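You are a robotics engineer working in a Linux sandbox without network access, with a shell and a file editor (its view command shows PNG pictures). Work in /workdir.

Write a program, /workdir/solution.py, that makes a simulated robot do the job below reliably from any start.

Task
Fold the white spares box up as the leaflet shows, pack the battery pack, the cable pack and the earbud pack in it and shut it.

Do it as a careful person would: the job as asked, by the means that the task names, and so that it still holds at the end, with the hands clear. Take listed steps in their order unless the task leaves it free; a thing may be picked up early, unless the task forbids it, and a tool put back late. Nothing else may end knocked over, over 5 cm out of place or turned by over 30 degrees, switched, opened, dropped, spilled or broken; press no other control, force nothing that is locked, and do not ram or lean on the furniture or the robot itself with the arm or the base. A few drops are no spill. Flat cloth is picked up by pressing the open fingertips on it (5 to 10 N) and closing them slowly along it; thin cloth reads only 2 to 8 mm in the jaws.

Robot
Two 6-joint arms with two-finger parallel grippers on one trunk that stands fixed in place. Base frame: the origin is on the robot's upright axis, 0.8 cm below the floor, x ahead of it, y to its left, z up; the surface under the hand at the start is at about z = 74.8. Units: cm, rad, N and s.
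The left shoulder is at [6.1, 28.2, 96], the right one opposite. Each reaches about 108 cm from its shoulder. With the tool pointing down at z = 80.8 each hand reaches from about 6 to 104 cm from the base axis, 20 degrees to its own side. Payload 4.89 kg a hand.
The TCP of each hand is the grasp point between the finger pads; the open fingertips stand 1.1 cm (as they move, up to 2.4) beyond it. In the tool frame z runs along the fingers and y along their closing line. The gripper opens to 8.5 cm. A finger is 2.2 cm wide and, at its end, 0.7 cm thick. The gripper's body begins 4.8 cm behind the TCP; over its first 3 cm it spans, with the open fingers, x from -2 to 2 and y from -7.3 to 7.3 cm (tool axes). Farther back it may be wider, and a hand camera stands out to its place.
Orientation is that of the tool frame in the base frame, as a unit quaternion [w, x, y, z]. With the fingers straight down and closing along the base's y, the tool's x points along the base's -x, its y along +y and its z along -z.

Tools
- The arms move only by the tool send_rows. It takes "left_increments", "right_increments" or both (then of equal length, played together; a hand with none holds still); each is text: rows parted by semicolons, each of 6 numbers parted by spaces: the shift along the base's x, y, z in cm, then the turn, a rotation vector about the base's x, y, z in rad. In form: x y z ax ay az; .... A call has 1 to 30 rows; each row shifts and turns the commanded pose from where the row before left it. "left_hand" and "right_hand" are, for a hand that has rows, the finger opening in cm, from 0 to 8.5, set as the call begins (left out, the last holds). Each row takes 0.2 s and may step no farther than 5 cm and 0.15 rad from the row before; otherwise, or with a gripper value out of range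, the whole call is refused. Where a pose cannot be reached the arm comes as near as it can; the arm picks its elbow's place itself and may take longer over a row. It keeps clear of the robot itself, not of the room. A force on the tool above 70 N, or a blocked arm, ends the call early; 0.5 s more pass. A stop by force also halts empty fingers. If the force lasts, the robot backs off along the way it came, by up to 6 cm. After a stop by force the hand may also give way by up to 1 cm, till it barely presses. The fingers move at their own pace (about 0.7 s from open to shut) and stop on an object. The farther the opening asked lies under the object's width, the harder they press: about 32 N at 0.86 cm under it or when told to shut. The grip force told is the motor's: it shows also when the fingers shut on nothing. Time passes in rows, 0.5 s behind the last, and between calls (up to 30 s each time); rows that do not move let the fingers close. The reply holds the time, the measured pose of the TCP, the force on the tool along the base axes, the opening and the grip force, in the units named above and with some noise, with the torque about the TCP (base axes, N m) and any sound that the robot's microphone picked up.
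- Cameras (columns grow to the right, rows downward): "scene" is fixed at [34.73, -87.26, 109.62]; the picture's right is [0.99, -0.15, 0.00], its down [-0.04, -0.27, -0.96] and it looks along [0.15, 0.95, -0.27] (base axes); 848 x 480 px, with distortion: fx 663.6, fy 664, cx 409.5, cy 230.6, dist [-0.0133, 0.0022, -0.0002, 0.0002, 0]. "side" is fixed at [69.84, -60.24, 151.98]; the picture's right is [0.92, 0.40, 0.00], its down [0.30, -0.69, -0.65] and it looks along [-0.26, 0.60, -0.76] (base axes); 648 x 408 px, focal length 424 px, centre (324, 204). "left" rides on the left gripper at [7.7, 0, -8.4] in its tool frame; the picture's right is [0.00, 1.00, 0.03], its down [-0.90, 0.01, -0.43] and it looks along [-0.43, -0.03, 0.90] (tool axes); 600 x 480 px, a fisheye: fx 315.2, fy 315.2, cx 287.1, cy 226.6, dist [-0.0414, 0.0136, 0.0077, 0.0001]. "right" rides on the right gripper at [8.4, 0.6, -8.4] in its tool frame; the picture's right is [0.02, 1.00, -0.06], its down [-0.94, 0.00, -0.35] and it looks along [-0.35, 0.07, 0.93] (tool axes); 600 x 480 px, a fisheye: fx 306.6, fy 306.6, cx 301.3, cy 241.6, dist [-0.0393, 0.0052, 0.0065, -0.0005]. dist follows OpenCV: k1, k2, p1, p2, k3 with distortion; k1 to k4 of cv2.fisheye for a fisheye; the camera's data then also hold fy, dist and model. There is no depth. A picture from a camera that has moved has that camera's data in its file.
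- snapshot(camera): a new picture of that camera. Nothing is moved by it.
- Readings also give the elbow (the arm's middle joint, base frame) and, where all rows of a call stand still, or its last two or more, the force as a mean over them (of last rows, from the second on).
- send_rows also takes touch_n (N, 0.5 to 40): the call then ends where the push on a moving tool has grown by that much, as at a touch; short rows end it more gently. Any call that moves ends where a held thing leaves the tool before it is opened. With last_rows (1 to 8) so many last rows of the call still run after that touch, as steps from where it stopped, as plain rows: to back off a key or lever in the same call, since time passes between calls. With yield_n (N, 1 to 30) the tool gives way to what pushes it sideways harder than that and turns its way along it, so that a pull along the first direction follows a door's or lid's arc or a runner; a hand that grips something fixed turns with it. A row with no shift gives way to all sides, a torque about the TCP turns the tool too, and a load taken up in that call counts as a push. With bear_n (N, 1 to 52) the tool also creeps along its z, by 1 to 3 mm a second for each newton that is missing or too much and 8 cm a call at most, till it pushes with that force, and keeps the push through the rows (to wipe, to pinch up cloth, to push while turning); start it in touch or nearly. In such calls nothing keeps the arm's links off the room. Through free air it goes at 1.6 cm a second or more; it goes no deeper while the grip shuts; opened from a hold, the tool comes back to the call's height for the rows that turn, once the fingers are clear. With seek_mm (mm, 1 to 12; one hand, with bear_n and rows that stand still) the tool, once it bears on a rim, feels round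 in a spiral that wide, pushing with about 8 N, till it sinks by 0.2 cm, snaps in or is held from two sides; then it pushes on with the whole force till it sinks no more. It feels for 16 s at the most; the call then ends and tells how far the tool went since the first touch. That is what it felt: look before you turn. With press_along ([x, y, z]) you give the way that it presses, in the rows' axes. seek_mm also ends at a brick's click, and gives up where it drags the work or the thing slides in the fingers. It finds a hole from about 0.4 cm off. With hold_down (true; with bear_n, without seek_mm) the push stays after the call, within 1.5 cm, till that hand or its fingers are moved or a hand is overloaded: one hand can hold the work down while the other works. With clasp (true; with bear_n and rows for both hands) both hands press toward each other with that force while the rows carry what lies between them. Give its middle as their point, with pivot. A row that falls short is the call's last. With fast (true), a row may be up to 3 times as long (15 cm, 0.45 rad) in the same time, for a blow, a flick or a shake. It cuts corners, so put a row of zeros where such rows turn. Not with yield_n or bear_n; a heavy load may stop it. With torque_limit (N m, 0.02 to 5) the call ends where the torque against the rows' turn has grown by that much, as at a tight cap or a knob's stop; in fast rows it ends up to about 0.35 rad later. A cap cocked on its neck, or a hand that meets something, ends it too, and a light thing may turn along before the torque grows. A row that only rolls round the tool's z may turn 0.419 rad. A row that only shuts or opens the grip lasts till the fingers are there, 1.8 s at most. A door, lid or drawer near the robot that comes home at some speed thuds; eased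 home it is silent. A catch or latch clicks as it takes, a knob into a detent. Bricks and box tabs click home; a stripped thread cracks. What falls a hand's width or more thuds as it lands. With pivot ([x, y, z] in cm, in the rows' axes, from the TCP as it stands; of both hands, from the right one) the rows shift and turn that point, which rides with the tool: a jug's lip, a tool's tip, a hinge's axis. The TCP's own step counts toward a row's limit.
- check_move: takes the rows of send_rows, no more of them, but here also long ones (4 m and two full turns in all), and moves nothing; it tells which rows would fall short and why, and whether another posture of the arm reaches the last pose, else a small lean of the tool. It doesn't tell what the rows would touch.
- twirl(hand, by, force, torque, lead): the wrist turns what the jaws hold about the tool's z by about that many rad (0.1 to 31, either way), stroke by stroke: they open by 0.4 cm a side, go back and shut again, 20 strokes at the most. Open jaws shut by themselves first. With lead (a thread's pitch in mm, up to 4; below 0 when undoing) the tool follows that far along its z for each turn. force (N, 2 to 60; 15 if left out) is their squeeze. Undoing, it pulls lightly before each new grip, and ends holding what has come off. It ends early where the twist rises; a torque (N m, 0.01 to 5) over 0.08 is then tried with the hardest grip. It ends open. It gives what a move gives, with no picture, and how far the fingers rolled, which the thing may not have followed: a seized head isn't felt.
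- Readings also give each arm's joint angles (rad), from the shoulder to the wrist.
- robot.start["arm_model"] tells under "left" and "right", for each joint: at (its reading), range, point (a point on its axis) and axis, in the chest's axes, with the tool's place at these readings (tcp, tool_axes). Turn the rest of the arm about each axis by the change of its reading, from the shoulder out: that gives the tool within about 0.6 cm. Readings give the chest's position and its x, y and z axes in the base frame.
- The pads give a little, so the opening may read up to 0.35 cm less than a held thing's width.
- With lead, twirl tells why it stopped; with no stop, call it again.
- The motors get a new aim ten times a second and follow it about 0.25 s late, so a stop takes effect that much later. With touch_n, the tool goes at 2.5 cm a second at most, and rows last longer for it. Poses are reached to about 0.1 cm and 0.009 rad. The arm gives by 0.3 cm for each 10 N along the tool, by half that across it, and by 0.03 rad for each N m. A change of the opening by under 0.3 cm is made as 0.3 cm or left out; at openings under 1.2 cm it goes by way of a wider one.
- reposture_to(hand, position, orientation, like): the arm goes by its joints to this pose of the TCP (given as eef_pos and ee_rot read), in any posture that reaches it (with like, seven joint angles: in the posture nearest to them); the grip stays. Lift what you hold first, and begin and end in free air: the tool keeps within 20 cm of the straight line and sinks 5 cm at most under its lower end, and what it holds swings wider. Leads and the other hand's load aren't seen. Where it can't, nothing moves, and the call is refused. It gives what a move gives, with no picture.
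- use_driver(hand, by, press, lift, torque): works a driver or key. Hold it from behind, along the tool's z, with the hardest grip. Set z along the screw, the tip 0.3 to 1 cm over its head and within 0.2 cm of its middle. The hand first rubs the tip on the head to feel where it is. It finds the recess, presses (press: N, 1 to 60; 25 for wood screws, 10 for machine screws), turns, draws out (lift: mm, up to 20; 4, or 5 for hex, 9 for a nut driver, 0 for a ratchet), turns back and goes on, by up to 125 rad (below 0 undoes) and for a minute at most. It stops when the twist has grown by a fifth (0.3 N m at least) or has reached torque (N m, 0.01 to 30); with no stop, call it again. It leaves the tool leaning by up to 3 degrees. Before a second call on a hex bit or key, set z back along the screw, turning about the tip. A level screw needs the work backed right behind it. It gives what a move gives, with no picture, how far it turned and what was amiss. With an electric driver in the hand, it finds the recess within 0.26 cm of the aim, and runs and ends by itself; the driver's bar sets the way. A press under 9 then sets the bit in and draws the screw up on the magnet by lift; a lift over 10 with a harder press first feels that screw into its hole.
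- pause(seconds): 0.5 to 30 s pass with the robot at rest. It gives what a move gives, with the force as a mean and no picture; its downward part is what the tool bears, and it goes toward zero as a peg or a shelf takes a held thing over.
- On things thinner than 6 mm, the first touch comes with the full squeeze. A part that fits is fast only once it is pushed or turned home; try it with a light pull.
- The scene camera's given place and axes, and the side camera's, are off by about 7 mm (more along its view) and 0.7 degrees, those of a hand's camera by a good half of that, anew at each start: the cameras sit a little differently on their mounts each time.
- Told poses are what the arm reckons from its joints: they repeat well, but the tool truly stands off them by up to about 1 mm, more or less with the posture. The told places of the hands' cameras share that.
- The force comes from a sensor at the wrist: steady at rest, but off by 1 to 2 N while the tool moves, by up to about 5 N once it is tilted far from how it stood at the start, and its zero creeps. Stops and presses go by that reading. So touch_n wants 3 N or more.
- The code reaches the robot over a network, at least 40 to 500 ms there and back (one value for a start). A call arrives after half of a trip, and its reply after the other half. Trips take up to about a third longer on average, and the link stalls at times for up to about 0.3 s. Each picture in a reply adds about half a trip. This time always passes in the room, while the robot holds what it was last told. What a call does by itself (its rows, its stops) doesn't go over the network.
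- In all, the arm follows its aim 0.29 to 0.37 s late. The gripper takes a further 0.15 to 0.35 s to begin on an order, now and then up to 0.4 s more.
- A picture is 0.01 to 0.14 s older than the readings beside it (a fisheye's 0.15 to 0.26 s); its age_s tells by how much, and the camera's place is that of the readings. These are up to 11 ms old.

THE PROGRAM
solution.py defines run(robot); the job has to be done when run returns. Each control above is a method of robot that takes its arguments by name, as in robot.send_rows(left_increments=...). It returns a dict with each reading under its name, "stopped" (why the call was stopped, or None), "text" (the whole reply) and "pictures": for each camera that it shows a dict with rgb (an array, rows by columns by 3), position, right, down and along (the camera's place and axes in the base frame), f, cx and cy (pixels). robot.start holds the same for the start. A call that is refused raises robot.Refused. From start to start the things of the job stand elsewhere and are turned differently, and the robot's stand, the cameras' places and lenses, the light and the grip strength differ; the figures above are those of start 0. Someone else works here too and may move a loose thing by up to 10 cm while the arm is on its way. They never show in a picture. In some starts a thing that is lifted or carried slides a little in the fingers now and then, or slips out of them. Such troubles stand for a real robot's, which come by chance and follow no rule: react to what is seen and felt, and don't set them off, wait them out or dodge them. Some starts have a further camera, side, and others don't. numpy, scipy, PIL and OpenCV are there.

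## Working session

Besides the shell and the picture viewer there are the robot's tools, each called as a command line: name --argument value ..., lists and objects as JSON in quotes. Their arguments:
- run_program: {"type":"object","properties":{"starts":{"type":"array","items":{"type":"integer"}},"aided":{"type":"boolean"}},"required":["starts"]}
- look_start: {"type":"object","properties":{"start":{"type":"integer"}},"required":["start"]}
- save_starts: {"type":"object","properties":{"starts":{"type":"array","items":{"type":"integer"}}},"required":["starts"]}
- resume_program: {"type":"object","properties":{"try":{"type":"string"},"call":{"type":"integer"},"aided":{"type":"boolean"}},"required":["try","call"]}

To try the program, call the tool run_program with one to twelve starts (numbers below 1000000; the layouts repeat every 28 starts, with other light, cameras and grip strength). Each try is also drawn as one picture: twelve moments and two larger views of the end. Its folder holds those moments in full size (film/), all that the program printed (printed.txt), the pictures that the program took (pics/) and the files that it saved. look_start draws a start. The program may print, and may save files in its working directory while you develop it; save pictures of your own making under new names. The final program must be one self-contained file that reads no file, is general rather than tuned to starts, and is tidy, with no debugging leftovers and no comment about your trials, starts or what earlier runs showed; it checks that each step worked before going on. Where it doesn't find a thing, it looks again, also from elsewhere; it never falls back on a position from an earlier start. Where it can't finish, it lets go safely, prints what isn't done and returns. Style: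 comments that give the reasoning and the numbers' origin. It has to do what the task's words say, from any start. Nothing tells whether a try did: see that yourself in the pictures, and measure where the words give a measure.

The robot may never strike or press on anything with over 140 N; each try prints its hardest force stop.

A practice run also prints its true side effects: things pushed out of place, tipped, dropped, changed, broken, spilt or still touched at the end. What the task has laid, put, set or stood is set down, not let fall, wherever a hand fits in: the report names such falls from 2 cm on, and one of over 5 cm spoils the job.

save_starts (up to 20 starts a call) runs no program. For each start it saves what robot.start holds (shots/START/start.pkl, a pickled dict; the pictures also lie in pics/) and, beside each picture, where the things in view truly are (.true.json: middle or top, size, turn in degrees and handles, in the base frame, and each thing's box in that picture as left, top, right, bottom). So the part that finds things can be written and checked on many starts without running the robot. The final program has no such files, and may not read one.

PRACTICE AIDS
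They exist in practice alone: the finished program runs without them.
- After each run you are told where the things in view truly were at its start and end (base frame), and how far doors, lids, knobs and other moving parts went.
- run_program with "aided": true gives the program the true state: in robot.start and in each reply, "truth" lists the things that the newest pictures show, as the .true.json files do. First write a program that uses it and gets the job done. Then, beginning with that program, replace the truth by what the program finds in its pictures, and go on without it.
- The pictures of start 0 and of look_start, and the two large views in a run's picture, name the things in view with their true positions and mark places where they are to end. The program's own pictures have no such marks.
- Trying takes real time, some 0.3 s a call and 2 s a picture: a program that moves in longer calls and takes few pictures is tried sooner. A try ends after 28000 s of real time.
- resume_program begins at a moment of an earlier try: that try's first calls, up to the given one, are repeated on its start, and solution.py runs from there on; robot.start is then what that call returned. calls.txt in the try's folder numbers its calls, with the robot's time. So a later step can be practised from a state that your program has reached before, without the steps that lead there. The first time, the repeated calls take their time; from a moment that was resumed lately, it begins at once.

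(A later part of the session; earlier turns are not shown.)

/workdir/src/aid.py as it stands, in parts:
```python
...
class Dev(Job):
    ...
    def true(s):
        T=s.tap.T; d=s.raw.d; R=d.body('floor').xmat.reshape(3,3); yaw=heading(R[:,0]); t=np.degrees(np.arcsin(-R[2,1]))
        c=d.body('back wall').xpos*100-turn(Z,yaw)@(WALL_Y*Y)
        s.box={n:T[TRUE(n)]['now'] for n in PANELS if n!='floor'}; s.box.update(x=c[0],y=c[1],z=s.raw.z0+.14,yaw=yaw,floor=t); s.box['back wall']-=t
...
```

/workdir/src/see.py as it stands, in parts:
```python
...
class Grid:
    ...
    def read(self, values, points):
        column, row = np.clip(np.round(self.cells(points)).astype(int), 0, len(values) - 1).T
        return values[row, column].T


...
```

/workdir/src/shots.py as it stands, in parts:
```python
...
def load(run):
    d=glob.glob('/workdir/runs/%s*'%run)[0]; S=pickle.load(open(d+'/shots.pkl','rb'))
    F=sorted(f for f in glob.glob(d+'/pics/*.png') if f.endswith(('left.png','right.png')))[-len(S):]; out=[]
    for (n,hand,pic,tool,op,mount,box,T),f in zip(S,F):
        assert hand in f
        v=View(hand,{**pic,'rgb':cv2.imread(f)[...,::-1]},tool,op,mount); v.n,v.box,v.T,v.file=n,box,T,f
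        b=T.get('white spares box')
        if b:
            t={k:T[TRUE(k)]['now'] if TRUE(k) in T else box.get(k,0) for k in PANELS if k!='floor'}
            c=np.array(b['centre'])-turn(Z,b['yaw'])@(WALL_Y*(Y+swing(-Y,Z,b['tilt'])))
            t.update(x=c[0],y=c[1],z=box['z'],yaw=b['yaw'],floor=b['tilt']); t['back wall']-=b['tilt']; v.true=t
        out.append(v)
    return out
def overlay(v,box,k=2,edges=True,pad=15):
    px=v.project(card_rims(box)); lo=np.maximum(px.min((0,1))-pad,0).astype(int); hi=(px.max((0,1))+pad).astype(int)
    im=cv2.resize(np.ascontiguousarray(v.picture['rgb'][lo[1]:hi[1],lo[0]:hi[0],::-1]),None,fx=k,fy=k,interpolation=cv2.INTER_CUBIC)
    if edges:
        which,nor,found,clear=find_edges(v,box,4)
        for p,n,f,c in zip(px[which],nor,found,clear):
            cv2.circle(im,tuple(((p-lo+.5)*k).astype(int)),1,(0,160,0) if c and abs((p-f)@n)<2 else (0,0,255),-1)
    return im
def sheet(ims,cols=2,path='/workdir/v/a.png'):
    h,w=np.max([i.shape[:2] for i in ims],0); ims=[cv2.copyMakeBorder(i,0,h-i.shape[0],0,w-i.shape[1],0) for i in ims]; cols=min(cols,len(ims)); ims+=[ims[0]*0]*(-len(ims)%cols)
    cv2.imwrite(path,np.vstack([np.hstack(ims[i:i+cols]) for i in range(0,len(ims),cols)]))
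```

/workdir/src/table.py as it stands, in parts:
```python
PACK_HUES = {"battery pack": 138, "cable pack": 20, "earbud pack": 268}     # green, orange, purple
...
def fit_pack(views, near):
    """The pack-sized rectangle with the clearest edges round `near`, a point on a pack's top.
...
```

run_program --starts '[5,15,20,26,0,16]' --aided true

```text
start 5: the program ran to its end; ended at 927 s after 490 calls; force stops 0; side effects: none; picture: runs/036_start5/film.png
truly, at the start (base frame, cm): white spares box middle [38.8, 21.9, 74.4], turned -78.0 degrees; battery pack middle [41.5, 45.0, 75.0], turned -172.0 degrees; white spares box inside top [39.0, 21.9, 74.5], turned -78.0 degrees; cable pack middle [43.8, -31.4, 75.1], turned -137.0 degrees; earbud pack middle [50.0, 40.6, 75.1], turned -168.0 degrees; white spares box right back ear middle [48.6, 11.6, 74.4], turned to 0.0 degrees (shut 90.0, open 0.0); white spares box right side middle [41.3, 10.0, 74.4], turned to 0.0 degrees (shut 90.0, open 0.0); white spares box right lid wing middle [55.7, 14.0, 74.4], turned to 0.0 degrees (shut 90.0, open 0.0); white spares box right front ear middle [33.7, 8.5, 74.4], turned to 0.0 degrees (shut 90.0, open 0.0); white spares box left back ear middle [43.8, 35.2, 74.4], turned to 0.0 degrees (shut 90.0, open 0.0); leaflet middle [73.8, -2.5, 87.5], turned -100.0 degrees; white spares box left side middle [36.4, 33.7, 74.4], turned to 0.0 degrees (shut 90.0, open 0.0); white spares box back wall middle [46.3, 23.4, 74.4], turned to -0.0 degrees (shut 90.0, open 0.0); white spares box left lid wing middle [51.2, 35.8, 74.4], turned to 0.0 degrees (shut 90.0, open 0.0); white spares box lid middle [53.2, 24.8, 74.4], turned to -0.0 degrees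 (shut 90.0, open 0.0); white spares box front wall middle [31.3, 20.3, 74.4], turned to -0.0 degrees (shut 90.0, open 0.0)
truly, at the end (base frame, cm): white spares box middle [35.0, -0.2, 74.4], turned -96.0 degrees; battery pack middle [35.8, 6.1, 75.3], turned 85.0 degrees; white spares box inside top [35.1, -0.3, 74.5], turned -96.0 degrees; cable pack middle [35.2, 0.0, 75.4], turned -95.0 degrees; earbud pack middle [34.5, -6.5, 75.4], turned 85.0 degrees; white spares box left lid wing middle [36.4, 9.2, 76.8], turned to 97.3 degrees (shut 90.0, open 0.0); white spares box left side middle [35.9, 9.9, 76.3], turned to 89.1 degrees (shut 90.0, open 0.0); white spares box right lid wing middle [34.5, -9.8, 76.8], turned to 97.7 degrees (shut 90.0, open 0.0); white spares box left back ear middle [41.1, 7.2, 76.3], turned to 89.3 degrees (shut 90.0, open 0.0); white spares box right back ear middle [39.5, -8.6, 76.3], turned to 89.2 degrees (shut 90.0, open 0.0); white spares box right side middle [34.0, -10.4, 76.3], turned to 89.7 degrees (shut 90.0, open 0.0); white spares box left front ear middle [30.4, 8.0, 76.3], turned to 89.5 degrees (shut 90.0, open 0.0); white spares box lid middle [35.7, -0.3, 78.2], turned to 94.1 degrees (shut 90.0, open 0.0); white spares box right front ear middle [28.9, -7.4, 76.3], turned to 89.5 degrees (shut 90.0, open 0.0); white spares box wall top middle [29.6, 0.3, 78.3], turned to 87.2 degrees (shut 90.0, open 0.0); white spares box back wall middle [40.7, -0.8, 76.3], turned to 86.8 degrees (shut 90.0, open 0.0)
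truly, parts that move: white spares box right back ear turns from 90 (shut) to 0 (open) degrees: 0 at the start, -78.9 to 168.8 on the way, 89.2 at the end; white spares box right side turns from 90 (shut) to 0 (open) degrees: 0 at the start, 0 to 160.9 on the way, 89.7 at the end; white spares box right lid wing turns from 90 (shut) to 0 (open) degrees: 0 at the start, 0 to 172 on the way, 97.7 at the end; white spares box right front ear turns from 90 (shut) to 0 (open) degrees: 0 at the start, -78.9 to 154.6 on the way, 89.5 at the end; white spares box left back ear turns from 90 (shut) to 0 (open) degrees: 0 at the start, -78.9 to 167.6 on the way, 89.3 at the end; white spares box left side turns from 90 (shut) to 0 (open) degrees: 0 at the start, 0 to 161.2 on the way, 89.1 at the end; white spares box back wall turns from 90 (shut) to 0 (open) degrees: -0 at the start, -0 to 91.3 on the way, 86.8 at the end; white spares box left lid wing turns from 90 (shut) to 0 (open) degrees: 0 at the start, 0 to 172 on the way, 97.3 at the end

start 15: the program ran to its end; ended at 811 s after 441 calls; force stops 0; side effects: none; picture: runs/036_start15/film.png
truly, at the start (base frame, cm): white spares box middle [72.4, 7.2, 73.3], turned 141.0 degrees; battery pack middle [81.6, 28.0, 73.9], turned -116.0 degrees; white spares box inside top [72.3, 7.0, 73.4], turned 141.0 degrees; cable pack middle [73.7, -31.5, 73.9], turned 65.0 degrees; earbud pack middle [69.4, 29.6, 73.9], turned 18.0 degrees; white spares box lid flap middle [58.9, -9.5, 73.3], turned to 0.0 degrees (shut 90.0, open 0.0); white spares box left lid wing middle [71.6, -11.5, 73.3], turned to 0.0 degrees (shut 90.0, open 0.0); white spares box lid middle [63.1, -4.3, 73.3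], turned to -0.0 degrees (shut 90.0, open 0.0); white spares box right front ear middle [67.9, 20.8, 73.3], turned to 0.0 degrees (shut 90.0, open 0.0); white spares box left back ear middle [77.0, -6.3, 73.3], turned to 0.0 degrees (shut 90.0, open 0.0); white spares box inner wall middle [80.0, 16.6, 73.3], turned to 0.0 degrees (shut 90.0, open 0.0); white spares box wall top middle [78.6, 14.9, 73.3], turned to -0.0 degrees (shut 90.0, open 0.0); white spares box back wall middle [67.6, 1.2, 73.3], turned to -0.0 degrees (shut 90.0, open 0.0); white spares box right side middle [63.0, 14.8, 73.3], turned to 0.0 degrees (shut 90.0, open 0.0); white spares box right lid wing middle [54.3, 2.5, 73.3], turned to 0.0 degrees (shut 90.0, open 0.0); white spares box front wall middle [77.2, 13.1, 73.3], turned to -0.0 degrees (shut 90.0, open 0.0)
truly, at the end (base frame, cm): white spares box middle [60.0, -6.4, 73.3], turned -96.0 degrees; battery pack middle [60.6, -0.2, 74.2], turned -96.0 degrees; white spares box inside top [60.2, -6.5, 73.4], turned -96.0 degrees; cable pack middle [60.2, -5.9, 74.2], turned 84.0 degrees; earbud pack middle [59.4, -12.5, 74.2], turned 84.0 degrees; white spares box left lid wing middle [61.5, 3.0, 75.7], turned to 96.8 degrees (shut 90.0, open 0.0); white spares box left side middle [61.1, 3.6, 75.3], turned to 90.2 degrees (shut 90.0, open 0.0); white spares box right lid wing middle [59.5, -16.0, 75.7], turned to 96.9 degrees (shut 90.0, open 0.0); white spares box right back ear middle [64.5, -14.9, 75.2], turned to 89.3 degrees (shut 90.0, open 0.0); white spares box left back ear middle [66.2, 0.9, 75.2], turned to 89.3 degrees (shut 90.0, open 0.0); white spares box right side middle [59.0, -16.5, 75.3], turned to 90.2 degrees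 (shut 90.0, open 0.0); white spares box left front ear middle [55.5, 1.8, 75.2], turned to 89.5 degrees (shut 90.0, open 0.0); white spares box lid middle [60.7, -6.5, 77.0], turned to 94.6 degrees (shut 90.0, open 0.0); white spares box right front ear middle [53.9, -13.6, 75.2], turned to 89.5 degrees (shut 90.0, open 0.0); white spares box wall top middle [54.7, -5.9, 77.2], turned to 87.7 degrees (shut 90.0, open 0.0); white spares box back wall middle [65.7, -7.0, 75.3], turned to 86.9 degrees (shut 90.0, open 0.0)
truly, parts that move: white spares box lid flap turns from 90 (shut) to 0 (open) degrees: 0 at the start, 0 to 105.3 on the way, 84.7 at the end; white spares box left lid wing turns from 90 (shut) to 0 (open) degrees: 0 at the start, 0 to 172 on the way, 96.8 at the end; white spares box lid turns from 90 (shut) to 0 (open) degrees: -0 at the start, -0 to 94.6 on the way, 94.6 at the end; white spares box right front ear turns from 90 (shut) to 0 (open) degrees: 0 at the start, -78.7 to 155.4 on the way, 89.5 at the end; white spares box left back ear turns from 90 (shut) to 0 (open) degrees: 0 at the start, -77.2 to 167.5 on the way, 89.3 at the end; white spares box inner wall turns from 90 (shut) to 0 (open) degrees: 0 at the start, -0.4 to 109.4 on the way, 91.2 at the end; white spares box wall top turns from 90 (shut) to 0 (open) degrees: -0 at the start, -0 to 98.4 on the way, 87.7 at the end; white spares box back wall turns from 90 (shut) to 0 (open) degrees: -0 at the start, -0.3 to 90.8 on the way, 86.9 at the end

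start 20: the program ran to its end; ended at 852 s after 407 calls; force stops 0; side effects: none; picture: runs/036_start20/film.png
truly, at the start (base frame, cm): white spares box middle [46.1, -3.6, 73.8], turned 15.0 degrees; battery pack middle [49.2, 39.2, 74.4], turned 179.0 degrees; white spares box inside top [46.0, -3.5, 73.9], turned 15.0 degrees; cable pack middle [25.3, -27.7, 74.5], turned 89.0 degrees; earbud pack middle [26.0, 3.5, 74.5], turned 93.0 degrees; white spares box inner wall middle [49.1, -15.4, 73.8], turned to 0.0 degrees (shut 90.0, open 0.0); white spares box wall top middle [48.6, -13.2, 73.8], turned to -0.0 degrees (shut 90.0, open 0.0); white spares box front wall middle [48.0, -11.0, 73.8], turned to -0.0 degrees (shut 90.0, open 0.0); white spares box right front ear middle [59.7, -8.1, 73.8], turned to 0.0 degrees (shut 90.0, open 0.0); white spares box left front ear middle [36.3, -14.2, 73.8], turned to 0.0 degrees (shut 90.0, open 0.0); white spares box right side middle [57.8, -0.6, 73.8], turned to 0.0 degrees (shut 90.0, open 0.0); white spares box left side middle [34.3, -6.7, 73.8], turned to 0.0 degrees (shut 90.0, open 0.0); white spares box right lid wing middle [53.0, 13.6, 73.8], turned to 0.0 degrees (shut 90.0, open 0.0); white spares box back wall middle [44.1, 3.7, 73.8], turned to -0.0 degrees (shut 90.0, open 0.0); leaflet middle [77.8, 1.3, 86.9], turned -92.0 degrees; white spares box right back ear middle [55.8, 6.7, 73.8], turned to 0.0 degrees (shut 90.0, open 0.0)
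truly, at the end (base frame, cm): white spares box middle [41.9, 0.2, 73.8], turned -95.0 degrees; battery pack middle [42.6, 6.1, 74.7], turned 85.0 degrees; white spares box inside top [42.0, 0.2, 73.9], turned -95.0 degrees; cable pack middle [25.3, -27.7, 74.5], turned 89.0 degrees; earbud pack middle [33.9, 26.3, 74.5], turned 93.0 degrees; white spares box right front ear middle [35.9, -7.0, 75.7], turned to 89.5 degrees (shut 90.0, open 0.0); white spares box right side middle [41.0, -9.9, 75.7], turned to 89.9 degrees (shut 90.0, open 0.0); white spares box right back ear middle [46.5, -8.2, 75.7], turned to 88.4 degrees (shut 90.0, open 0.0); white spares box wall top middle [36.5, 0.7, 77.7], turned to 88.0 degrees (shut 90.0, open 0.0); white spares box front wall middle [36.2, 0.7, 75.7], turned to 89.2 degrees (shut 90.0, open 0.0); white spares box inner wall middle [36.9, 0.7, 75.8], turned to 90.9 degrees (shut 90.0, open 0.0); white spares box right lid wing middle [52.9, -10.3, 80.8], turned to 100.1 degrees (shut 90.0, open 0.0); white spares box back wall middle [49.0, -0.4, 75.0], turned to 39.9 degrees (shut 90.0, open 0.0); white spares box left front ear middle [37.3, 8.4, 75.7], turned to 89.5 degrees (shut 90.0, open 0.0); white spares box lid middle [54.4, -0.9, 79.6], turned to -0.0 degrees (shut 90.0, open 0.0); white spares box lid flap middle [58.3, -1.3, 84.4], turned to 51.7 degrees (shut 90.0, open 0.0)
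truly, parts that move: white spares box inner wall turns from 90 (shut) to 0 (open) degrees: 0 at the start, 0 to 108.5 on the way, 90.9 at the end; white spares box wall top turns from 90 (shut) to 0 (open) degrees: -0 at the start, -0 to 98.1 on the way, 88 at the end; white spares box front wall turns from 90 (shut) to 0 (open) degrees: -0 at the start, -0 to 91 on the way, 89.2 at the end; white spares box right front ear turns from 90 (shut) to 0 (open) degrees: 0 at the start, -78.9 to 156.9 on the way, 89.5 at the end; white spares box left front ear turns from 90 (shut) to 0 (open) degrees: 0 at the start, -78.9 to 158.5 on the way, 89.5 at the end; white spares box right side turns from 90 (shut) to 0 (open) degrees: 0 at the start, 0 to 161.2 on the way, 89.9 at the end; white spares box left side turns from 90 (shut) to 0 (open) degrees: 0 at the start, 0 to 161.4 on the way, 89.8 at the end; white spares box right lid wing turns from 90 (shut) to 0 (open) degrees: 0 at the start, 0 to 172 on the way, 100.1 at the end
FAILED a pose is out of the arm's reach

start 26: the program ran to its end; ended at 753 s after 845 calls; force stops 2, the hardest at 70 N; side effects: none; picture: runs/036_start26/film.png
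truly, at the start (base frame, cm): white spares box middle [43.9, -13.3, 73.8], turned 27.0 degrees; battery pack middle [24.9, -27.4, 74.5], turned 94.0 degrees; white spares box inside top [43.9, -13.1, 73.9], turned 27.0 degrees; cable pack middle [38.7, 16.4, 74.5], turned 64.0 degrees; earbud pack middle [29.9, 12.1, 74.5], turned 69.0 degrees; leaflet middle [72.3, -0.5, 86.9], turned -88.0 degrees; white spares box right lid wing middle [47.1, 5.1, 73.8], turned to 0.0 degrees (shut 90.0, open 0.0); white spares box right back ear middle [51.3, -1.1, 73.8], turned to 0.0 degrees (shut 90.0, open 0.0); white spares box right side middle [54.8, -7.8, 73.8], turned to 0.0 degrees (shut 90.0, open 0.0); white spares box inner wall middle [49.4, -24.1, 73.8], turned to 0.0 degrees (shut 90.0, open 0.0); white spares box wall top middle [48.4, -22.1, 73.8], turned to -0.0 degrees (shut 90.0, open 0.0); white spares box front wall middle [47.4, -20.1, 73.8], turned to -0.0 degrees (shut 90.0, open 0.0); white spares box left front ear middle [36.6, -25.7, 73.8], turned to 0.0 degrees (shut 90.0, open 0.0); white spares box right front ear middle [58.2, -14.8, 73.8], turned to 0.0 degrees (shut 90.0, open 0.0); white spares box lid middle [37.3, -0.2, 73.8], turned to -0.0 degrees (shut 90.0, open 0.0); white spares box lid flap middle [34.3, 5.8, 73.8], turned to 0.0 degrees (shut 90.0, open 0.0)
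truly, at the end (base frame, cm): white spares box middle [34.9, 0.1, 73.8], turned -95.0 degrees; battery pack middle [24.9, -27.4, 74.5], turned 94.0 degrees; white spares box inside top [35.1, 0.1, 74.0], turned -95.0 degrees; cable pack middle [38.1, 24.7, 74.5], turned 64.0 degrees; earbud pack middle [49.9, 24.8, 74.5], turned 68.0 degrees; white spares box left side middle [35.8, 10.2, 75.8], turned to 89.6 degrees (shut 90.0, open 0.0); white spares box right back ear middle [39.6, -8.3, 75.8], turned to 87.8 degrees (shut 90.0, open 0.0); white spares box right side middle [34.0, -10.1, 75.8], turned to 88.9 degrees (shut 90.0, open 0.0); white spares box left back ear middle [41.0, 7.5, 75.7], turned to 87.7 degrees (shut 90.0, open 0.0); white spares box left front ear middle [30.1, 8.3, 75.8], turned to 86.5 degrees (shut 90.0, open 0.0); white spares box right front ear middle [28.8, -7.2, 75.8], turned to 85.9 degrees (shut 90.0, open 0.0); white spares box inner wall middle [28.9, 0.6, 78.0], turned to 55.7 degrees (shut 90.0, open 0.0); white spares box right lid wing middle [48.9, -12.3, 73.8], turned to 0.1 degrees (shut 90.0, open 0.0); white spares box left lid wing middle [50.8, 9.8, 73.8], turned to 0.1 degrees (shut 90.0, open 0.0); white spares box wall top middle [27.0, 0.7, 77.2], turned to 56.8 degrees (shut 90.0, open 0.0); white spares box back wall middle [42.5, -0.6, 73.8], turned to -0.0 degrees (shut 90.0, open 0.0)
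truly, parts that move: white spares box right lid wing turns from 90 (shut) to 0 (open) degrees: 0 at the start, 0 to 0.1 on the way, 0.1 at the end; white spares box right back ear turns from 90 (shut) to 0 (open) degrees: 0 at the start, -78.9 to 170 on the way, 87.8 at the end; white spares box right side turns from 90 (shut) to 0 (open) degrees: 0 at the start, 0 to 161.1 on the way, 88.9 at the end; white spares box inner wall turns from 90 (shut) to 0 (open) degrees: 0 at the start, 0 to 101.1 on the way, 55.7 at the end; white spares box wall top turns from 90 (shut) to 0 (open) degrees: -0 at the start, -0 to 98.5 on the way, 56.8 at the end; white spares box front wall turns from 90 (shut) to 0 (open) degrees: -0 at the start, -0 to 89 on the way, 51.3 at the end; white spares box left front ear turns from 90 (shut) to 0 (open) degrees: 0 at the start, -78.9 to 156 on the way, 86.5 at the end; white spares box right front ear turns from 90 (shut) to 0 (open) degrees: 0 at the start, -78.9 to 156.3 on the way, 85.9 at the end
floor: stopped in row 15 (right hand): the force on the tool passed its limit at 70 N (the readings are from after the stop); the commanded pose is now the measured one
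floor: stopped in row 15 (right hand): the force on the tool passed its limit at 70 N (the readings are from after the stop); the commanded pose is now the measured one
FAILED the floor does not stay folded

start 0: the program ran to its end; ended at 810 s after 475 calls; force stops 0; side effects: none; picture: runs/036_start0/film.png
truly, at the start (base frame, cm): white spares box middle [42.1, -5.5, 74.9], turned 140.0 degrees; battery pack middle [52.5, 26.1, 75.6], turned 136.0 degrees; white spares box inside top [42.0, -5.7, 75.1], turned 140.0 degrees; cable pack middle [51.9, -33.5, 75.6], turned -39.0 degrees; earbud pack middle [63.8, 28.6, 75.6], turned 76.0 degrees; white spares box left side middle [51.3, -13.3, 74.9], turned to 0.0 degrees (shut 90.0, open 0.0); white spares box left back ear middle [46.5, -19.1, 74.9], turned to 0.0 degrees (shut 90.0, open 0.0); white spares box left front ear middle [56.3, -7.4, 74.9], turned to -0.0 degrees (shut 90.0, open 0.0); white spares box left lid wing middle [40.9, -24.1, 74.9], turned to 0.0 degrees (shut 90.0, open 0.0); white spares box back wall middle [37.2, -11.4, 74.9], turned to -0.0 degrees (shut 90.0, open 0.0); white spares box front wall middle [47.0, 0.3, 74.9], turned to -0.0 degrees (shut 90.0, open 0.0); white spares box wall top middle [48.5, 2.1, 74.9], turned to -0.0 degrees (shut 90.0, open 0.0); white spares box lid middle [32.6, -16.8, 74.9], turned to -0.0 degrees (shut 90.0, open 0.0); white spares box inner wall middle [49.9, 3.8, 74.9], turned to -0.0 degrees (shut 90.0, open 0.0); leaflet middle [81.0, -5.9, 88.1], turned -81.0 degrees; white spares box lid flap middle [28.3, -21.9, 74.9], turned to 0.0 degrees (shut 90.0, open 0.0)
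truly, at the end (base frame, cm): white spares box middle [43.1, 0.4, 74.9], turned -95.0 degrees; battery pack middle [43.6, 6.9, 75.9], turned 86.0 degrees; white spares box inside top [43.3, 0.4, 75.1], turned -95.0 degrees; cable pack middle [43.2, 1.0, 75.9], turned -94.0 degrees; earbud pack middle [42.5, -5.5, 75.9], turned 85.0 degrees; white spares box left lid wing middle [44.4, 9.9, 77.4], turned to 96.4 degrees (shut 90.0, open 0.0); white spares box right lid wing middle [42.7, -9.1, 77.4], turned to 96.2 degrees (shut 90.0, open 0.0); white spares box left side middle [44.0, 10.5, 76.9], turned to 90.0 degrees (shut 90.0, open 0.0); white spares box left back ear middle [49.1, 7.8, 76.9], turned to 89.3 degrees (shut 90.0, open 0.0); white spares box right back ear middle [47.7, -7.9, 76.9], turned to 89.3 degrees (shut 90.0, open 0.0); white spares box right side middle [42.2, -9.7, 76.9], turned to 90.1 degrees (shut 90.0, open 0.0); white spares box lid middle [43.8, 0.4, 78.8], turned to 94.0 degrees (shut 90.0, open 0.0); white spares box left front ear middle [38.5, 8.6, 76.9], turned to 89.5 degrees (shut 90.0, open 0.0); white spares box wall top middle [37.8, 0.9, 78.9], turned to 88.8 degrees (shut 90.0, open 0.0); white spares box right front ear middle [37.1, -6.8, 76.9], turned to 89.5 degrees (shut 90.0, open 0.0); white spares box back wall middle [48.8, -0.1, 76.9], turned to 86.8 degrees (shut 90.0, open 0.0)
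truly, parts that move: white spares box left side turns from 90 (shut) to 0 (open) degrees: 0 at the start, 0 to 161 on the way, 90 at the end; white spares box left back ear turns from 90 (shut) to 0 (open) degrees: 0 at the start, -78.9 to 169.3 on the way, 89.3 at the end; white spares box left front ear turns from 90 (shut) to 0 (open) degrees: -0 at the start, -78.9 to 158.5 on the way, 89.5 at the end; white spares box left lid wing turns from 90 (shut) to 0 (open) degrees: 0 at the start, 0 to 172 on the way, 96.4 at the end; white spares box back wall turns from 90 (shut) to 0 (open) degrees: -0 at the start, -0.3 to 90.9 on the way, 86.8 at the end; white spares box front wall turns from 90 (shut) to 0 (open) degrees: -0 at the start, -0 to 90.7 on the way, 89.2 at the end; white spares box wall top turns from 90 (shut) to 0 (open) degrees: -0 at the start, -0 to 98.6 on the way, 88.8 at the end; white spares box lid turns from 90 (shut) to 0 (open) degrees: -0 at the start, -0.1 to 94 on the way, 94 at the end

start 16: the program ran to its end; ended at 997 s after 534 calls; force stops 0; side effects: order box on the floor; picture: runs/036_start16/film.png
truly, at the start (base frame, cm): white spares box middle [71.1, -1.9, 73.6], turned -69.0 degrees; battery pack middle [82.1, 28.5, 74.3], turned 164.0 degrees; white spares box inside top [71.3, -1.8, 73.8], turned -69.0 degrees; cable pack middle [83.8, -27.3, 74.3], turned -52.0 degrees; earbud pack middle [66.1, 24.1, 74.3], turned 52.0 degrees; white spares box right front ear middle [68.3, -16.0, 73.6], turned to 0.0 degrees (shut 90.0, open 0.0); white spares box inner wall middle [59.8, -6.3, 73.6], turned to -0.0 degrees (shut 90.0, open 0.0); white spares box wall top middle [61.9, -5.5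, 73.6], turned to -0.0 degrees (shut 90.0, open 0.0); white spares box right side middle [75.5, -13.2, 73.6], turned to 0.0 degrees (shut 90.0, open 0.0); white spares box front wall middle [64.0, -4.7, 73.6], turned to -0.0 degrees (shut 90.0, open 0.0); white spares box left side middle [66.7, 9.4, 73.6], turned to 0.0 degrees (shut 90.0, open 0.0); white spares box left back ear middle [73.8, 12.1, 73.6], turned to 0.0 degrees (shut 90.0, open 0.0); white spares box right back ear middle [82.5, -10.4, 73.6], turned to 0.0 degrees (shut 90.0, open 0.0); white spares box left front ear middle [59.5, 6.6, 73.6], turned to 0.0 degrees (shut 90.0, open 0.0); white spares box left lid wing middle [81.0, 13.9, 73.6], turned to 0.0 degrees (shut 90.0, open 0.0); white spares box back wall middle [78.2, 0.9, 73.6], turned to -0.0 degrees (shut 90.0, open 0.0)
truly, at the end (base frame, cm): white spares box middle [45.5, -13.2, -0.4], turned -89.0 degrees; battery pack middle [44.9, -7.3, 0.6], turned 86.0 degrees; white spares box inside top [45.7, -13.2, -0.2], turned -89.0 degrees; cable pack middle [44.6, -12.4, 0.6], turned -85.0 degrees; earbud pack middle [43.7, -19.7, 0.6], turned 88.0 degrees
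truly, parts that move: white spares box right front ear turns from 90 (shut) to 0 (open) degrees: 0 at the start, -78.5 to 154.7 on the way, 89.5 at the end; white spares box inner wall turns from 90 (shut) to 0 (open) degrees: -0 at the start, -1 to 108.4 on the way, 88.8 at the end; white spares box wall top turns from 90 (shut) to 0 (open) degrees: -0 at the start, -1 to 98.7 on the way, 90.1 at the end; white spares box right side turns from 90 (shut) to 0 (open) degrees: 0 at the start, 0 to 160.7 on the way, 92 at the end; white spares box front wall turns from 90 (shut) to 0 (open) degrees: -0 at the start, -0 to 90.7 on the way, 89.2 at the end; white spares box left side turns from 90 (shut) to 0 (open) degrees: 0 at the start, 0 to 160.9 on the way, 92 at the end; white spares box left back ear turns from 90 (shut) to 0 (open) degrees: 0 at the start, -78.9 to 169.8 on the way, 88 at the end; white spares box right back ear turns from 90 (shut) to 0 (open) degrees: 0 at the start, -78.5 to 169.5 on the way, 88.1 at the end
FAILED the box is not to be found
```

```bash
cd /workdir; ./sm 036 4; grep -H PRINT runs/036*/log.txt | cut -c6-140
```

```text
# runs/036_start0: == 8 shut done, call 475, 810 s goal [44, 0, -95] lack 0.0 0.0   
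# runs/036_start15: == 8 shut done, call 441, 811 s goal [65, -6, -88] lack 0.0 5.0   goal [61, -6, -95] lack 0.0 0.0   
# runs/036_start16: == 7 pack_all done, call 496, 920 s goal [68, 0, -88] lack 0.0 10.8   goal [63, -9, -88] lack 2.0 2.0   
520 travel r(-0.2,-2.0,14.9) F(0,-1,-1) w0.28 rs=92 bw=20 l=10 lf=-4 box=0.2,-5.5,-0.4/-89/60 bat=-6.2,-7.0,-1.2/0/60 cab=0.0,-7.1
521 travel r(14.8,3.9,25.9) F(0,-1,0) w8.52 box=3.4,-17.5,-74.1/-89/0 bat=-2.5,-17.9,-73.1/-5/0 cab=2.6,-18.4,-73.1/4/0 ear=9.9,-1
534 FAILED the box is not to be found  
PRINT FAILED the box is not to be found
# runs/036_start20: == 6 fold_lid_leaves done, call 381, 797 s goal [42, 0, -95] lack 0.0 0.9   
404 travel l(26.8,-12.8,17.0) F(0,0,1) w8.53  left hand OOR: row 14 (row 14: the arm would meet the other arm; short by 3.0
406 travel l(26.8,-12.8,16.9) F(0,0,0) w8.53  left hand OOR: row 1 (row 1: the arm would meet the other arm; short by 0.9 c
407 FAILED a pose is out of the arm's reach  
PRINT FAILED a pose is out of the arm's reach
# runs/036_start26: == 4 roll_inner_wall done, call 744, 565 s goal [39, 0, -88] lack 4.0 4.0   goal [40, 0, -88] lack 4.5 5.0   goal [40, 0, -88] lack 4.5 5.0   goal [40, 0, -88] lack 4.5 5.0   goal [40, 0, -88] lack 4.5 5.0   goal [40, 0, -88] lack 4.5 5.0   goal [35, 0, -95] lack 0.0 0.0   
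839 travel r(2.1,-2.9,14.5) F(0,0,0) lfe=86 
845 look 0.71 f~-2 bw~0 err 0.0,0.0,-0.2/0.2  
845 FAILED the floor does not stay folded  
PRINT FAILED the floor does not stay folded
# runs/036_start5: == 8 shut done, call 490, 926 s goal [41, 12, -102] lack 0.6 2.5   goal [36, 0, -95] lack 0.0 0.0   
036_start16/log.txt:PRINT FAILED the box is not to be found
036_start20/log.txt:PRINT FAILED a pose is out of the arm's reach
036_start26/log.txt:PRINT floor: stopped in row 15 (right hand): the force on the tool passed its limit at 70 N (the readings are from 
036_start26/log.txt:PRINT floor: stopped in row 15 (right hand): the force on the tool passed its limit at 70 N (the readings are from 
036_start26/log.txt:PRINT FAILED the floor does not stay folded
```

```bash
cd /workdir; ./ll runs/036_start16/log.txt 8 99 | cut -c1-130 | head -14; echo; ./ll runs/036_start26/log.txt 4 4 | cut -c1-170 | head -34
```

```text
498 press_on l(-4.5,-5.8,4.9) F(-1,-1,1)  
499 press_on l(-4.5,-5.8,4.2) F(-1,-1,1)   t
500 press_on l(-4.5,-6.1,3.8) F(-3,-10,30) box=0.0,0.1,0.4/-88/7 bat=-6.1,0.4,1.4/-1/7 cab=-0.1,0.1,1.4/0/7 ear=6.4,0.1,1.4/0/7 
501 travel r(-0.1,14.4,7.3) F(-1,0,1) w6.00 iw=90 wt=89 lf=61 
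502 shut r(0.0,2.9,12.9) F(0,0,0) w6.00 bw=78 l=4 lf=52 box=0.1,0.2,0.7/-89/10 
503 shut r(0.0,-2.1,11.7) F(0,1,4) w6.16 iw=88 wt=91 lbe=101 bw=91 l=33 lf=-9 
504 tuck r(0.0,-1.2,11.1) F(-1,-2,5) w4.08 lbe=91 l=38 lf=-32 box=0.1,0.3,0.1/-89/2 bat=-6.0,0.7,1.0/0/2 cab=0.0,0.4,1.1/0/2 ear=6
505 tuck r(-0.1,-1.2,10.8) F(1,-2,5) w3.76  
506 shut l(-4.5,-6.0,4.5) F(-1,-1,0) lf=-25 box=0.1,-0.2,-0.1/-89/0 cab=0.0,-0.1,0.9/0/0 ear=6.5,-0.2,0.9/0/0 
507 shut l(0.0,9.0,2.4) F(-1,-1,-1) rbe=90 bat=-6.0,0.2,0.9/0/0 
508 shut l(0.0,6.3,2.4) F(-2,-1,-1)  
509 tuck r(-0.1,-1.9,9.8) F(0,-1,3) w3.76 l=44 
510 tuck r(-0.1,-2.5,8.7) F(0,-1,4) w3.76 l=51 lf=-22 
511 tuck r(-0.1,-2.8,7.4) F(0,-1,4) w3.40 l=59 

710 goal [40, 0, -88] lack 4.5 5.0  
714 press_on l(-5.0,1.0,1.4) F(-2,0,1)  
715 press_on l(-5.0,1.0,0.5) F(-1,0,3)   t
716 press_on l(-5.0,1.0,0.4) F(-6,-6,41)  
718 pinch_front r(3.1,-4.9,4.5) F(3,-5,0) w4.40 wt=59 fw=78 lfe=87 rfe=87 
719 pinch_front r(3.1,-4.3,4.0) F(1,-3,1) w4.20 iw=4 wt=66 fw=86 lfe=93 rfe=93 
720 pinch_front r(3.1,-4.1,3.4) F(1,-3,3) w3.96 rs=85 iw=7 wt=78 fw=88 lfe=97 rfe=97 ls=85 
721 pinch_front r(3.1,-4.0,2.9) F(1,0,4) w3.72 rs=89 iw=9 wt=90 lfe=95 rfe=95 ls=89 
722 pinch_front r(3.1,-4.2,2.5) F(0,-1,6) w3.49 iw=12 wt=98 lfe=90 rfe=89 
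723 pinch_front r(3.1,-4.2,2.1) F(0,1,8) w3.08 iw=25 
724 pinch_front r(3.1,-4.5,1.9) F(-1,3,2) w2.52 iw=42  STOP stopped in row 2 (right hand): the held thing left the tool; the commanded pose is now the
725 pinch_front r(3.0,-4.5,1.6) F(-1,1,3) w2.57 iw=46 
726 pinch_front r(3.0,-4.8,1.5) F(0,1,5) w1.96 iw=58 
727 pinch_front r(3.0,-4.6,0.9) F(2,1,10) w2.19  
728 pinch_front r(3.0,-4.7,0.9) F(0,8,8) w2.04 iw=69 wt=91 
729 pinch_front r(2.9,-4.8,0.9) F(2,10,9) w1.80 iw=81 wt=83 
730 press_on l(-5.0,0.8,1.2) F(-1,0,1) iw=83 
731 travel l(-5.0,0.8,10.0) F(-2,1,0) iw=85 wt=81 
732 travel l(-5.4,-5.1,7.2) F(-2,0,-1) iw=88 wt=79 
733 press_on l(-5.4,-5.1,5.6) F(-1,0,0)  
734 press_on l(-5.4,-5.1,4.4) F(-1,1,2) iw=93 wt=76  t
735 press_on l(-5.4,-5.0,4.2) F(-1,2,23) iw=100 wt=72 
736 pinch_front r(3.0,-5.1,1.5) F(0,0,0) w6.00  
737 look_from l(-5.4,-5.2,5.5) F(-1,1,-1)  
744 look 0.93 fw~87 wt~56 iw~57 err 0.0,-0.1,0.0/0.1  
== 4 roll_inner_wall done, call 744, 565 s
845 FAILED the floor does not stay folded  
PRINT FAILED the floor does not stay folded
```

```bash
cd /workdir; grep -E "^==|goal|OOR" runs/036_start26/log.txt | cut -c1-100; for s in 0 5 15 16 20; do echo "# $s"; ./ll runs/036_start$s/log.txt 4 4 | grep -B9 -A1 click | grep -E "pinch|click|F\([^)]*,2[0-9]\)" | cut -c1-120 | tail -4; done; grep -h "look" runs/036_start*/log.txt | awk '{print $3}' | sort | uniq -c | awk '{printf "%s:%s ",$2,$1}'; grep -h HELD runs/036*/log.txt | grep -o "HELD[^ ]*" | tr '\n' ' '
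```

```text
== 0 survey done, call 17, 27 s
39 goal [39, 0, -88] lack 4.0 4.0  
== 1 raise_sides done, call 150, 233 s
242 goal [40, 0, -88] lack 4.5 5.0  
367 goal [40, 0, -88] lack 4.5 5.0  
== 2 fold_ears done, call 391, 391 s
483 goal [40, 0, -88] lack 4.5 5.0  
599 goal [40, 0, -88] lack 4.5 5.0  
== 3 raise_front done, call 618, 496 s
710 goal [40, 0, -88] lack 4.5 5.0  
== 4 roll_inner_wall done, call 744, 565 s
746 goal [35, 0, -95] lack 0.0 0.0  
# 0
209 pinch_front r(2.9,-4.9,0.7) F(1,3,4) w1.78 lfe=89 fw=88 wt=79 iw=87 
210 pinch_front r(2.9,-5.3,0.6) F(1,1,3) w0.93 fw=90 wt=72 iw=108 
216 press_on l(-5.3,-5.1,4.3) F(-2,-5,24) wt=76 
217 pinch_front r(3.0,-5.3,1.2) F(0,0,1) w6.03 wt=89 iw=90 heard: click, click
# 5
251 pinch_front r(2.9,-5.0,0.9) F(1,2,6) w1.72 wt=79 iw=88 
252 pinch_front r(2.9,-5.2,0.9) F(-1,0,7) w1.09 wt=70 iw=108 
258 press_on l(-5.4,-5.1,4.2) F(2,-3,27) wt=82 iw=99 heard: click, click
259 pinch_front r(3.0,-5.3,1.4) F(1,0,0) w6.04 wt=87 iw=92 
# 15
209 pinch_front r(3.1,-5.1,0.7) F(2,-3,4) w1.44 iw=99 wt=73 
210 pinch_front r(3.1,-5.3,0.7) F(1,-2,5) w0.91 iw=109 wt=71 fw=90 
216 press_on l(-5.4,-5.0,4.2) F(-1,-2,26)  
217 pinch_front r(3.1,-5.3,1.3) F(0,0,0) w6.00 iw=91 wt=88 heard: click, click
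# 16
275 pinch_front r(3.0,-4.8,0.6) F(0,6,3) w1.64 iw=92 wt=76 
276 pinch_front r(3.0,-5.2,0.6) F(0,3,3) w0.92 rfe=90 iw=108 wt=72 fw=90 lfe=90 
282 press_on l(-5.3,-5.1,4.1) F(-1,0,24) iw=100 wt=80 heard: click, click
283 pinch_front r(3.1,-5.2,1.2) F(0,-1,1) w6.04 iw=93 wt=86 rs=89 
# 20
265 pinch_front r(3.0,-5.0,0.6) F(-2,1,3) w1.48 iw=97 wt=74 
266 pinch_front r(3.0,-5.3,0.6) F(1,1,3) w0.94 iw=108 wt=72 fw=90 
272 press_on l(-5.4,-5.1,4.2) F(-3,0,25) iw=104 wt=76 
273 pinch_front r(3.0,-5.3,1.2) F(0,1,0) w6.05 iw=91 wt=88 heard: click, click
0.63:3 0.64:1 0.65:1 0.68:1 0.70:1 0.71:3 0.72:2 0.73:2 0.74:1 0.75:3 0.76:4 0.77:3 0.78:1 0.79:1 0.80:1 0.81:1 0.83:3 0.84:1 0.85:3 0.86:4 0.87:6 0.88:7 0.89:6 0.90:4 0.91:11 0.92:6 0.93:9 0.94:10 0.95:5 0.96:1 0.97:1 0.98:2 0.99:1 1.00:7 l(-0.1,17.7,1.3):1 l(-0.1,17.8,1.3):1 l(-0.1,2.6,0.6):1 l(-0.1,2.7,0.6):1 l(-0.1,2.8,1.0):1 l(-1.0,-0.1,1.7):1 l(-1.0,-0.1,1.8):1 l(-1.0,-0.2,1.3):1 l(-1.0,-0.2,1.6):2 l(-1.0,-0.6,1.3):1 l(-1.0,0.4,1.7):1 l(-1.0,14.9,1.1):1 l(-1.0,15.0,0.7):1 l(-1.1,-0.2,1.3):2 l(-1.1,-0.3,0.7):1 l(-1.1,-0.5,1.3):1 l(-1.1,14.8,1.0):1 l(-1.1,14.9,1.2):1 l(-1.1,15.3,0.7):1 l(-1.3,0.6,0.7):1 l(-1.8,12.8,1.0):1 l(-1.8,12.8,1.1):1 l(-1.9,12.7,0.7):1 l(-1.9,12.8,1.1):1 l(-1.9,12.9,0.7):1 l(-4.8,0.7,1.2):1 l(-4.8,0.8,1.3):1 l(-4.9,0.7,0.7):1 l(-4.9,0.7,1.2):2 l(-5.0,0.7,0.7):1 l(-5.3,-5.2,5.4):1 l(-5.3,-5.2,5.6):1 l(-5.4,-5.2,5.1):1 l(-5.4,-5.2,5.5):1 l(-5.4,-5.2,5.6):1 l(-5.4,-5.3,5.1):1 l(-5.4,-5.3,5.2):2 l(-5.4,-5.3,5.4):2 l(0.0,17.7,0.7):1 l(0.0,17.7,0.8):1 l(0.0,17.7,1.3):1 l(0.0,17.8,1.2):1 l(0.0,17.8,1.4):1 l(0.0,2.8,1.1):1 l(0.0,2.8,1.3):1 l(0.1,2.6,1.1):1 l(1.3,2.5,0.9):1 l(1.5,2.6,1.2):1 l(1.6,-1.7,1.2):1 l(1.8,-1.8,0.7):1 r(0.9,-0.2,1.3):1 r(0.9,-0.2,1.6):2 r(1.0,-0.2,1.6):1 r(1.1,-0.1,1.5):1 r(1.1,-0.2,1.4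):1 r(1.1,-0.4,0.8):1 r(1.1,0.2,1.1):1 r(1.1,15.2,0.7):1 r(1.1,15.4,0.7):1 r(1.1,15.4,1.0):2 r(1.1,15.4,1.1):1 HELDb=0.0,0.0,1.7/0/0/g18 HELDc=-0.2,0.0,1.7/1/0/g14 HELDe=0.1,0.0,1.7/-0/0/g11 HELDb=0.2,-0.1,1.8/0/0/g22 HELDc=0.0,0.0,1.7/-1/0/g20 HELDe=0.0,0.0,1.8/-0/0/g14 HELDc=-0.2,-0.1,1.8/0/0/g11 HELDb=-0.3,0.0,1.7/0/0/g18 HELDc=-0.2,0.0,1.7/0/0/g11 HELDc=-0.2,0.0,2.0/0/2/g11 HELDe=-0.1,0.0,1.7/-0/0/g11 HELDe=0.2,0.0,1.7/1/0/g12 HELDb=-0.1,0.0,1.7/0/0/g19 HELDc=-0.2,0.0,1.7/0/0/g15 HELDe=-0.1,0.0,1.7/-0/0/g10 HELDe=0.0,0.0,1.7/-0/0/g10 HELDb=-0.2,-0.1,1.7/0/0/g18 HELDc=0.0,-0.1,1.7/0/0/g11 HELDe=0.1,0.0,1.6/-0/0/g21 
```

```bash
cd /workdir; cat > /tmp/a.py <<'E'
import sys; sys.path.insert(0,'/workdir/src')
from shots import *
V=[v for v in load('036_start26') if v.n in (743,744)]
import re
n=int(re.search(r'== 4 .* call (\d+)',open('runs/036_start0/log.txt').read()).group(1))
V+=[v for v in load('036_start0') if v.n in (n-1,n)]
sheet([overlay(v,{**v.true,'front wall':89,'wall top':88,'inner wall':90},1.5) for v in V],2)
E
python3 /tmp/a.py
```

```text
(no output)
```

View /workdir/v/a.png

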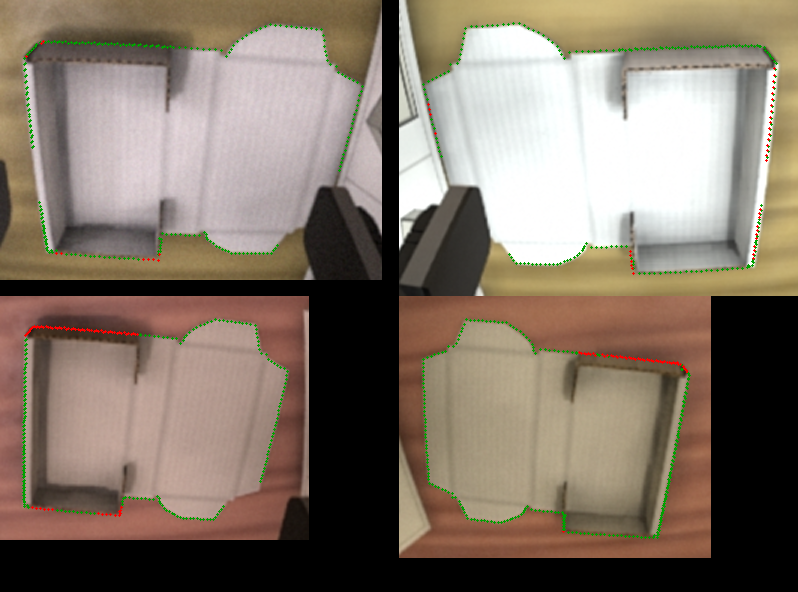

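```bash
cd /workdir; python3 - <<'E'
import json,pickle,numpy as np
L=pickle.load(open('runs/036_start20/log.pkl','rb'))
t,P,_=L[-2]
for h in P: print(t,h,P[h][0].round(1),P[h][1][:,0].round(2))
for s in range(28):
    T={}
    for cam in ('left','right','side','scene'):
        try: d=json.load(open('shots/%d/pics/000_%s.true.json'%(s,cam)))
        except: continue
        for t in (d if isinstance(d,list) else d['things']): T[t['name']]=t
    f=lambda n:'%d,%d/%d'%(*T[n]['centre'][:2],T[n]['yaw']) if n in T else '-'
    print(s,f('white spares box'),'|',*[f(n+' pack') for n in ('battery','cable','earbud') if n+' pack' not in T or not 40<T[n+' pack']['centre'][0]<80],end=' ;; ' if s%3<2 else '\n')
E
ls runs/036_start20/film | tail -4
```

```text
406 travel left [ 26.6 -25.2  91.6] [-0.99  0.13  0.  ]
406 travel right [ 48.  -42.  105.6] [ 0. -1.  0.]
0 42,-5/140 | ;; 1 51,-7/-109 | ;; 2 47,-2/-113 | 39,18/42
3 62,-1/-107 | ;; 4 48,-12/-17 | ;; 5 38,21/-78 |
6 41,3/-106 | 34,28/35 ;; 7 38,4/-130 | 34,-26/18 ;; 8 48,2/-105 | 80,19/-43
9 58,-4/-79 | ;; 10 77,-3/87 | 87,22/126 ;; 11 44,-2/-136 | 36,-25/-60
12 42,12/106 | 32,-14/95 ;; 13 53,-9/47 | 37,-37/-107 ;; 14 38,-14/-99 | 38,10/-132
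15 72,7/141 | 81,28/-116 ;; 16 71,-1/-69 | 82,28/164 83,-27/-52 ;; 17 62,-2/-68 | 80,23/10
18 55,-12/0 | ;; 19 60,5/128 | 38,20/160 ;; 20 46,-3/15 | 25,-27/89 26,3/93
21 46,-9/44 | 38,-30/-173 ;; 22 59,1/178 | ;; 23 41,-8/-111 | 40,-33/96
24 60,-9/-177 | 39,-26/132 ;; 25 50,4/-158 | 38,40/-19 39,30/-139 ;; 26 43,-13/27 | 24,-27/94 38,16/64 29,12/69
27 48,-5/159 | 39,16/104 ;; 08_536s.png
09_630s.png
10_738s.png
11_852s.png
```

```bash
cd /workdir; grep -H -B2 -A7 "HELDc=-0.2,0.0,2.0" runs/036*/log.txt | cut -c10-140; cat > /tmp/a.py <<'E'
import sys; sys.path.insert(0,'/workdir/src')
from shots import *
ims=[]
for r in ('033_start1/','033_start10','036_start0','036_start5','036_start15','036_start16','036_start20'):
  for v in load(r.rstrip('/')+'$' if 0 else r):
    if 3.5<v.opening<5.5:
        p,R=v.tool; n=min(PACK_HUES,key=lambda n:np.linalg.norm(v.T[n]['centre']-p)); k=fit_pack([v],p+.9*R[:,2])
        print(r[4:],n[0],((k['middle']-p)@R)[:2].round(1),((v.T[n]['centre']-p)@R).round(1),round(k['length'],1),v.T[n]['size'][1],round(k['contrast'],1),end=' | ' if len(ims)%2==0 else '\n')
        ims.append(cv2.resize(np.ascontiguousarray(v.picture['rgb'][190:450,170:420,::-1]),None,fx=.6,fy=.6))
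sheet(ims,7)
E
sed -i "s|d=glob.glob('/workdir/runs/%s\*'%run)\[0\]|d='/workdir/runs/'+run|" src/shots.py; python3 /tmp/a.py
```

```text
start16/log.txt-460 pick_up r(23.2,19.6,0.7) F(0,0,1) w6.52  
start16/log.txt-461 pick_up r(23.2,19.6,0.2) F(0,0,1) w4.44 HELDc=-0.2,0.0,1.7/0/0/g11 
start16/log.txt:462 pick_up r(23.2,19.5,4.9) F(0,-1,0) w4.44 HELDc=-0.2,0.0,2.0/0/2/g11 
start16/log.txt-464 pack_in r(0.0,0.1,4.9) F(0,-1,0) w4.44  
start16/log.txt-467 set_down r(0.0,0.1,2.4) F(0,0,1) w4.44  
start16/log.txt-468 set_down r(0.0,0.1,0.8) F(0,0,1) w4.44   t
start16/log.txt-469 set_down r(0.0,0.1,1.0) F(0,0,1) w5.20 cab=0.0,0.3,0.9/0/0 
start16/log.txt-470 set_down r(0.0,0.0,6.0) F(0,-1,0) w5.20  
start16/log.txt-475 look 0.76  err 0.0,-0.2,0.1/0.2  
start16/log.txt-481 pick_up l(-32.9,3.8,0.6) F(0,0,0) w6.24  
start1/ b [0.  0.2] [-0.2  0.   1.7] 5.9 6.1 1.8 | start1/ c [-0.1  0.1] [-0.3  0.1  1.8] 6.0 6.4 1.8
start1/ e [0.2 0.9] [-0.1  0.   1.7] 6.1 5.4 0.6 | start10 b [ 0.4 -0.1] [-0.1 -0.1  1.8] 7.2 6.9 1.7
start10 c [ 0.1 -0. ] [-0.1 -0.   1.8] 6.2 6.5 2.5 | start10 e [-0.  -0.6] [-0.1 -0.   1.8] 5.6 5.6 1.3
start0 b [0.  0.1] [0.1 0.  1.6] 6.9 7.0 1.4 | start0 c [-0.1 -0.2] [-0.1  0.   1.6] 6.1 6.5 1.5
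start0 e [0.2 0. ] [0.1 0.  1.7] 5.9 6.0 1.3 | start5 b [0.  0.1] [-0.  -0.   1.7] 6.4 6.6 1.9
start5 c [ 0.1 -0.1] [-0.1  0.   1.7] 6.4 6.6 1.2 | start5 e [0.  0.1] [0.1 0.  1.6] 5.4 5.4 1.4
start15 b [ 0.4 -0. ] [ 0.2 -0.   1.8] 6.8 6.4 1.4 | start15 c [0.1 0. ] [-0.  -0.   1.8] 6.0 6.3 2.1
start15 e [ 0.5 -0. ] [ 0.  -0.1  1.8] 6.2 5.8 1.7 | start16 b [0.  0.1] [-0.3  0.   1.7] 6.4 6.5 2.1
start16 c [0.5 0.1] [-0.2 -0.   2.1] 5.8 6.5 1.2 | start16 e [0.1 0. ] [-0.1  0.   1.6] 5.2 5.2 1.7
start20 b [-0.1  0.1] [-0.1 -0.   1.6] 7.0 7.1 2.2 | 
```

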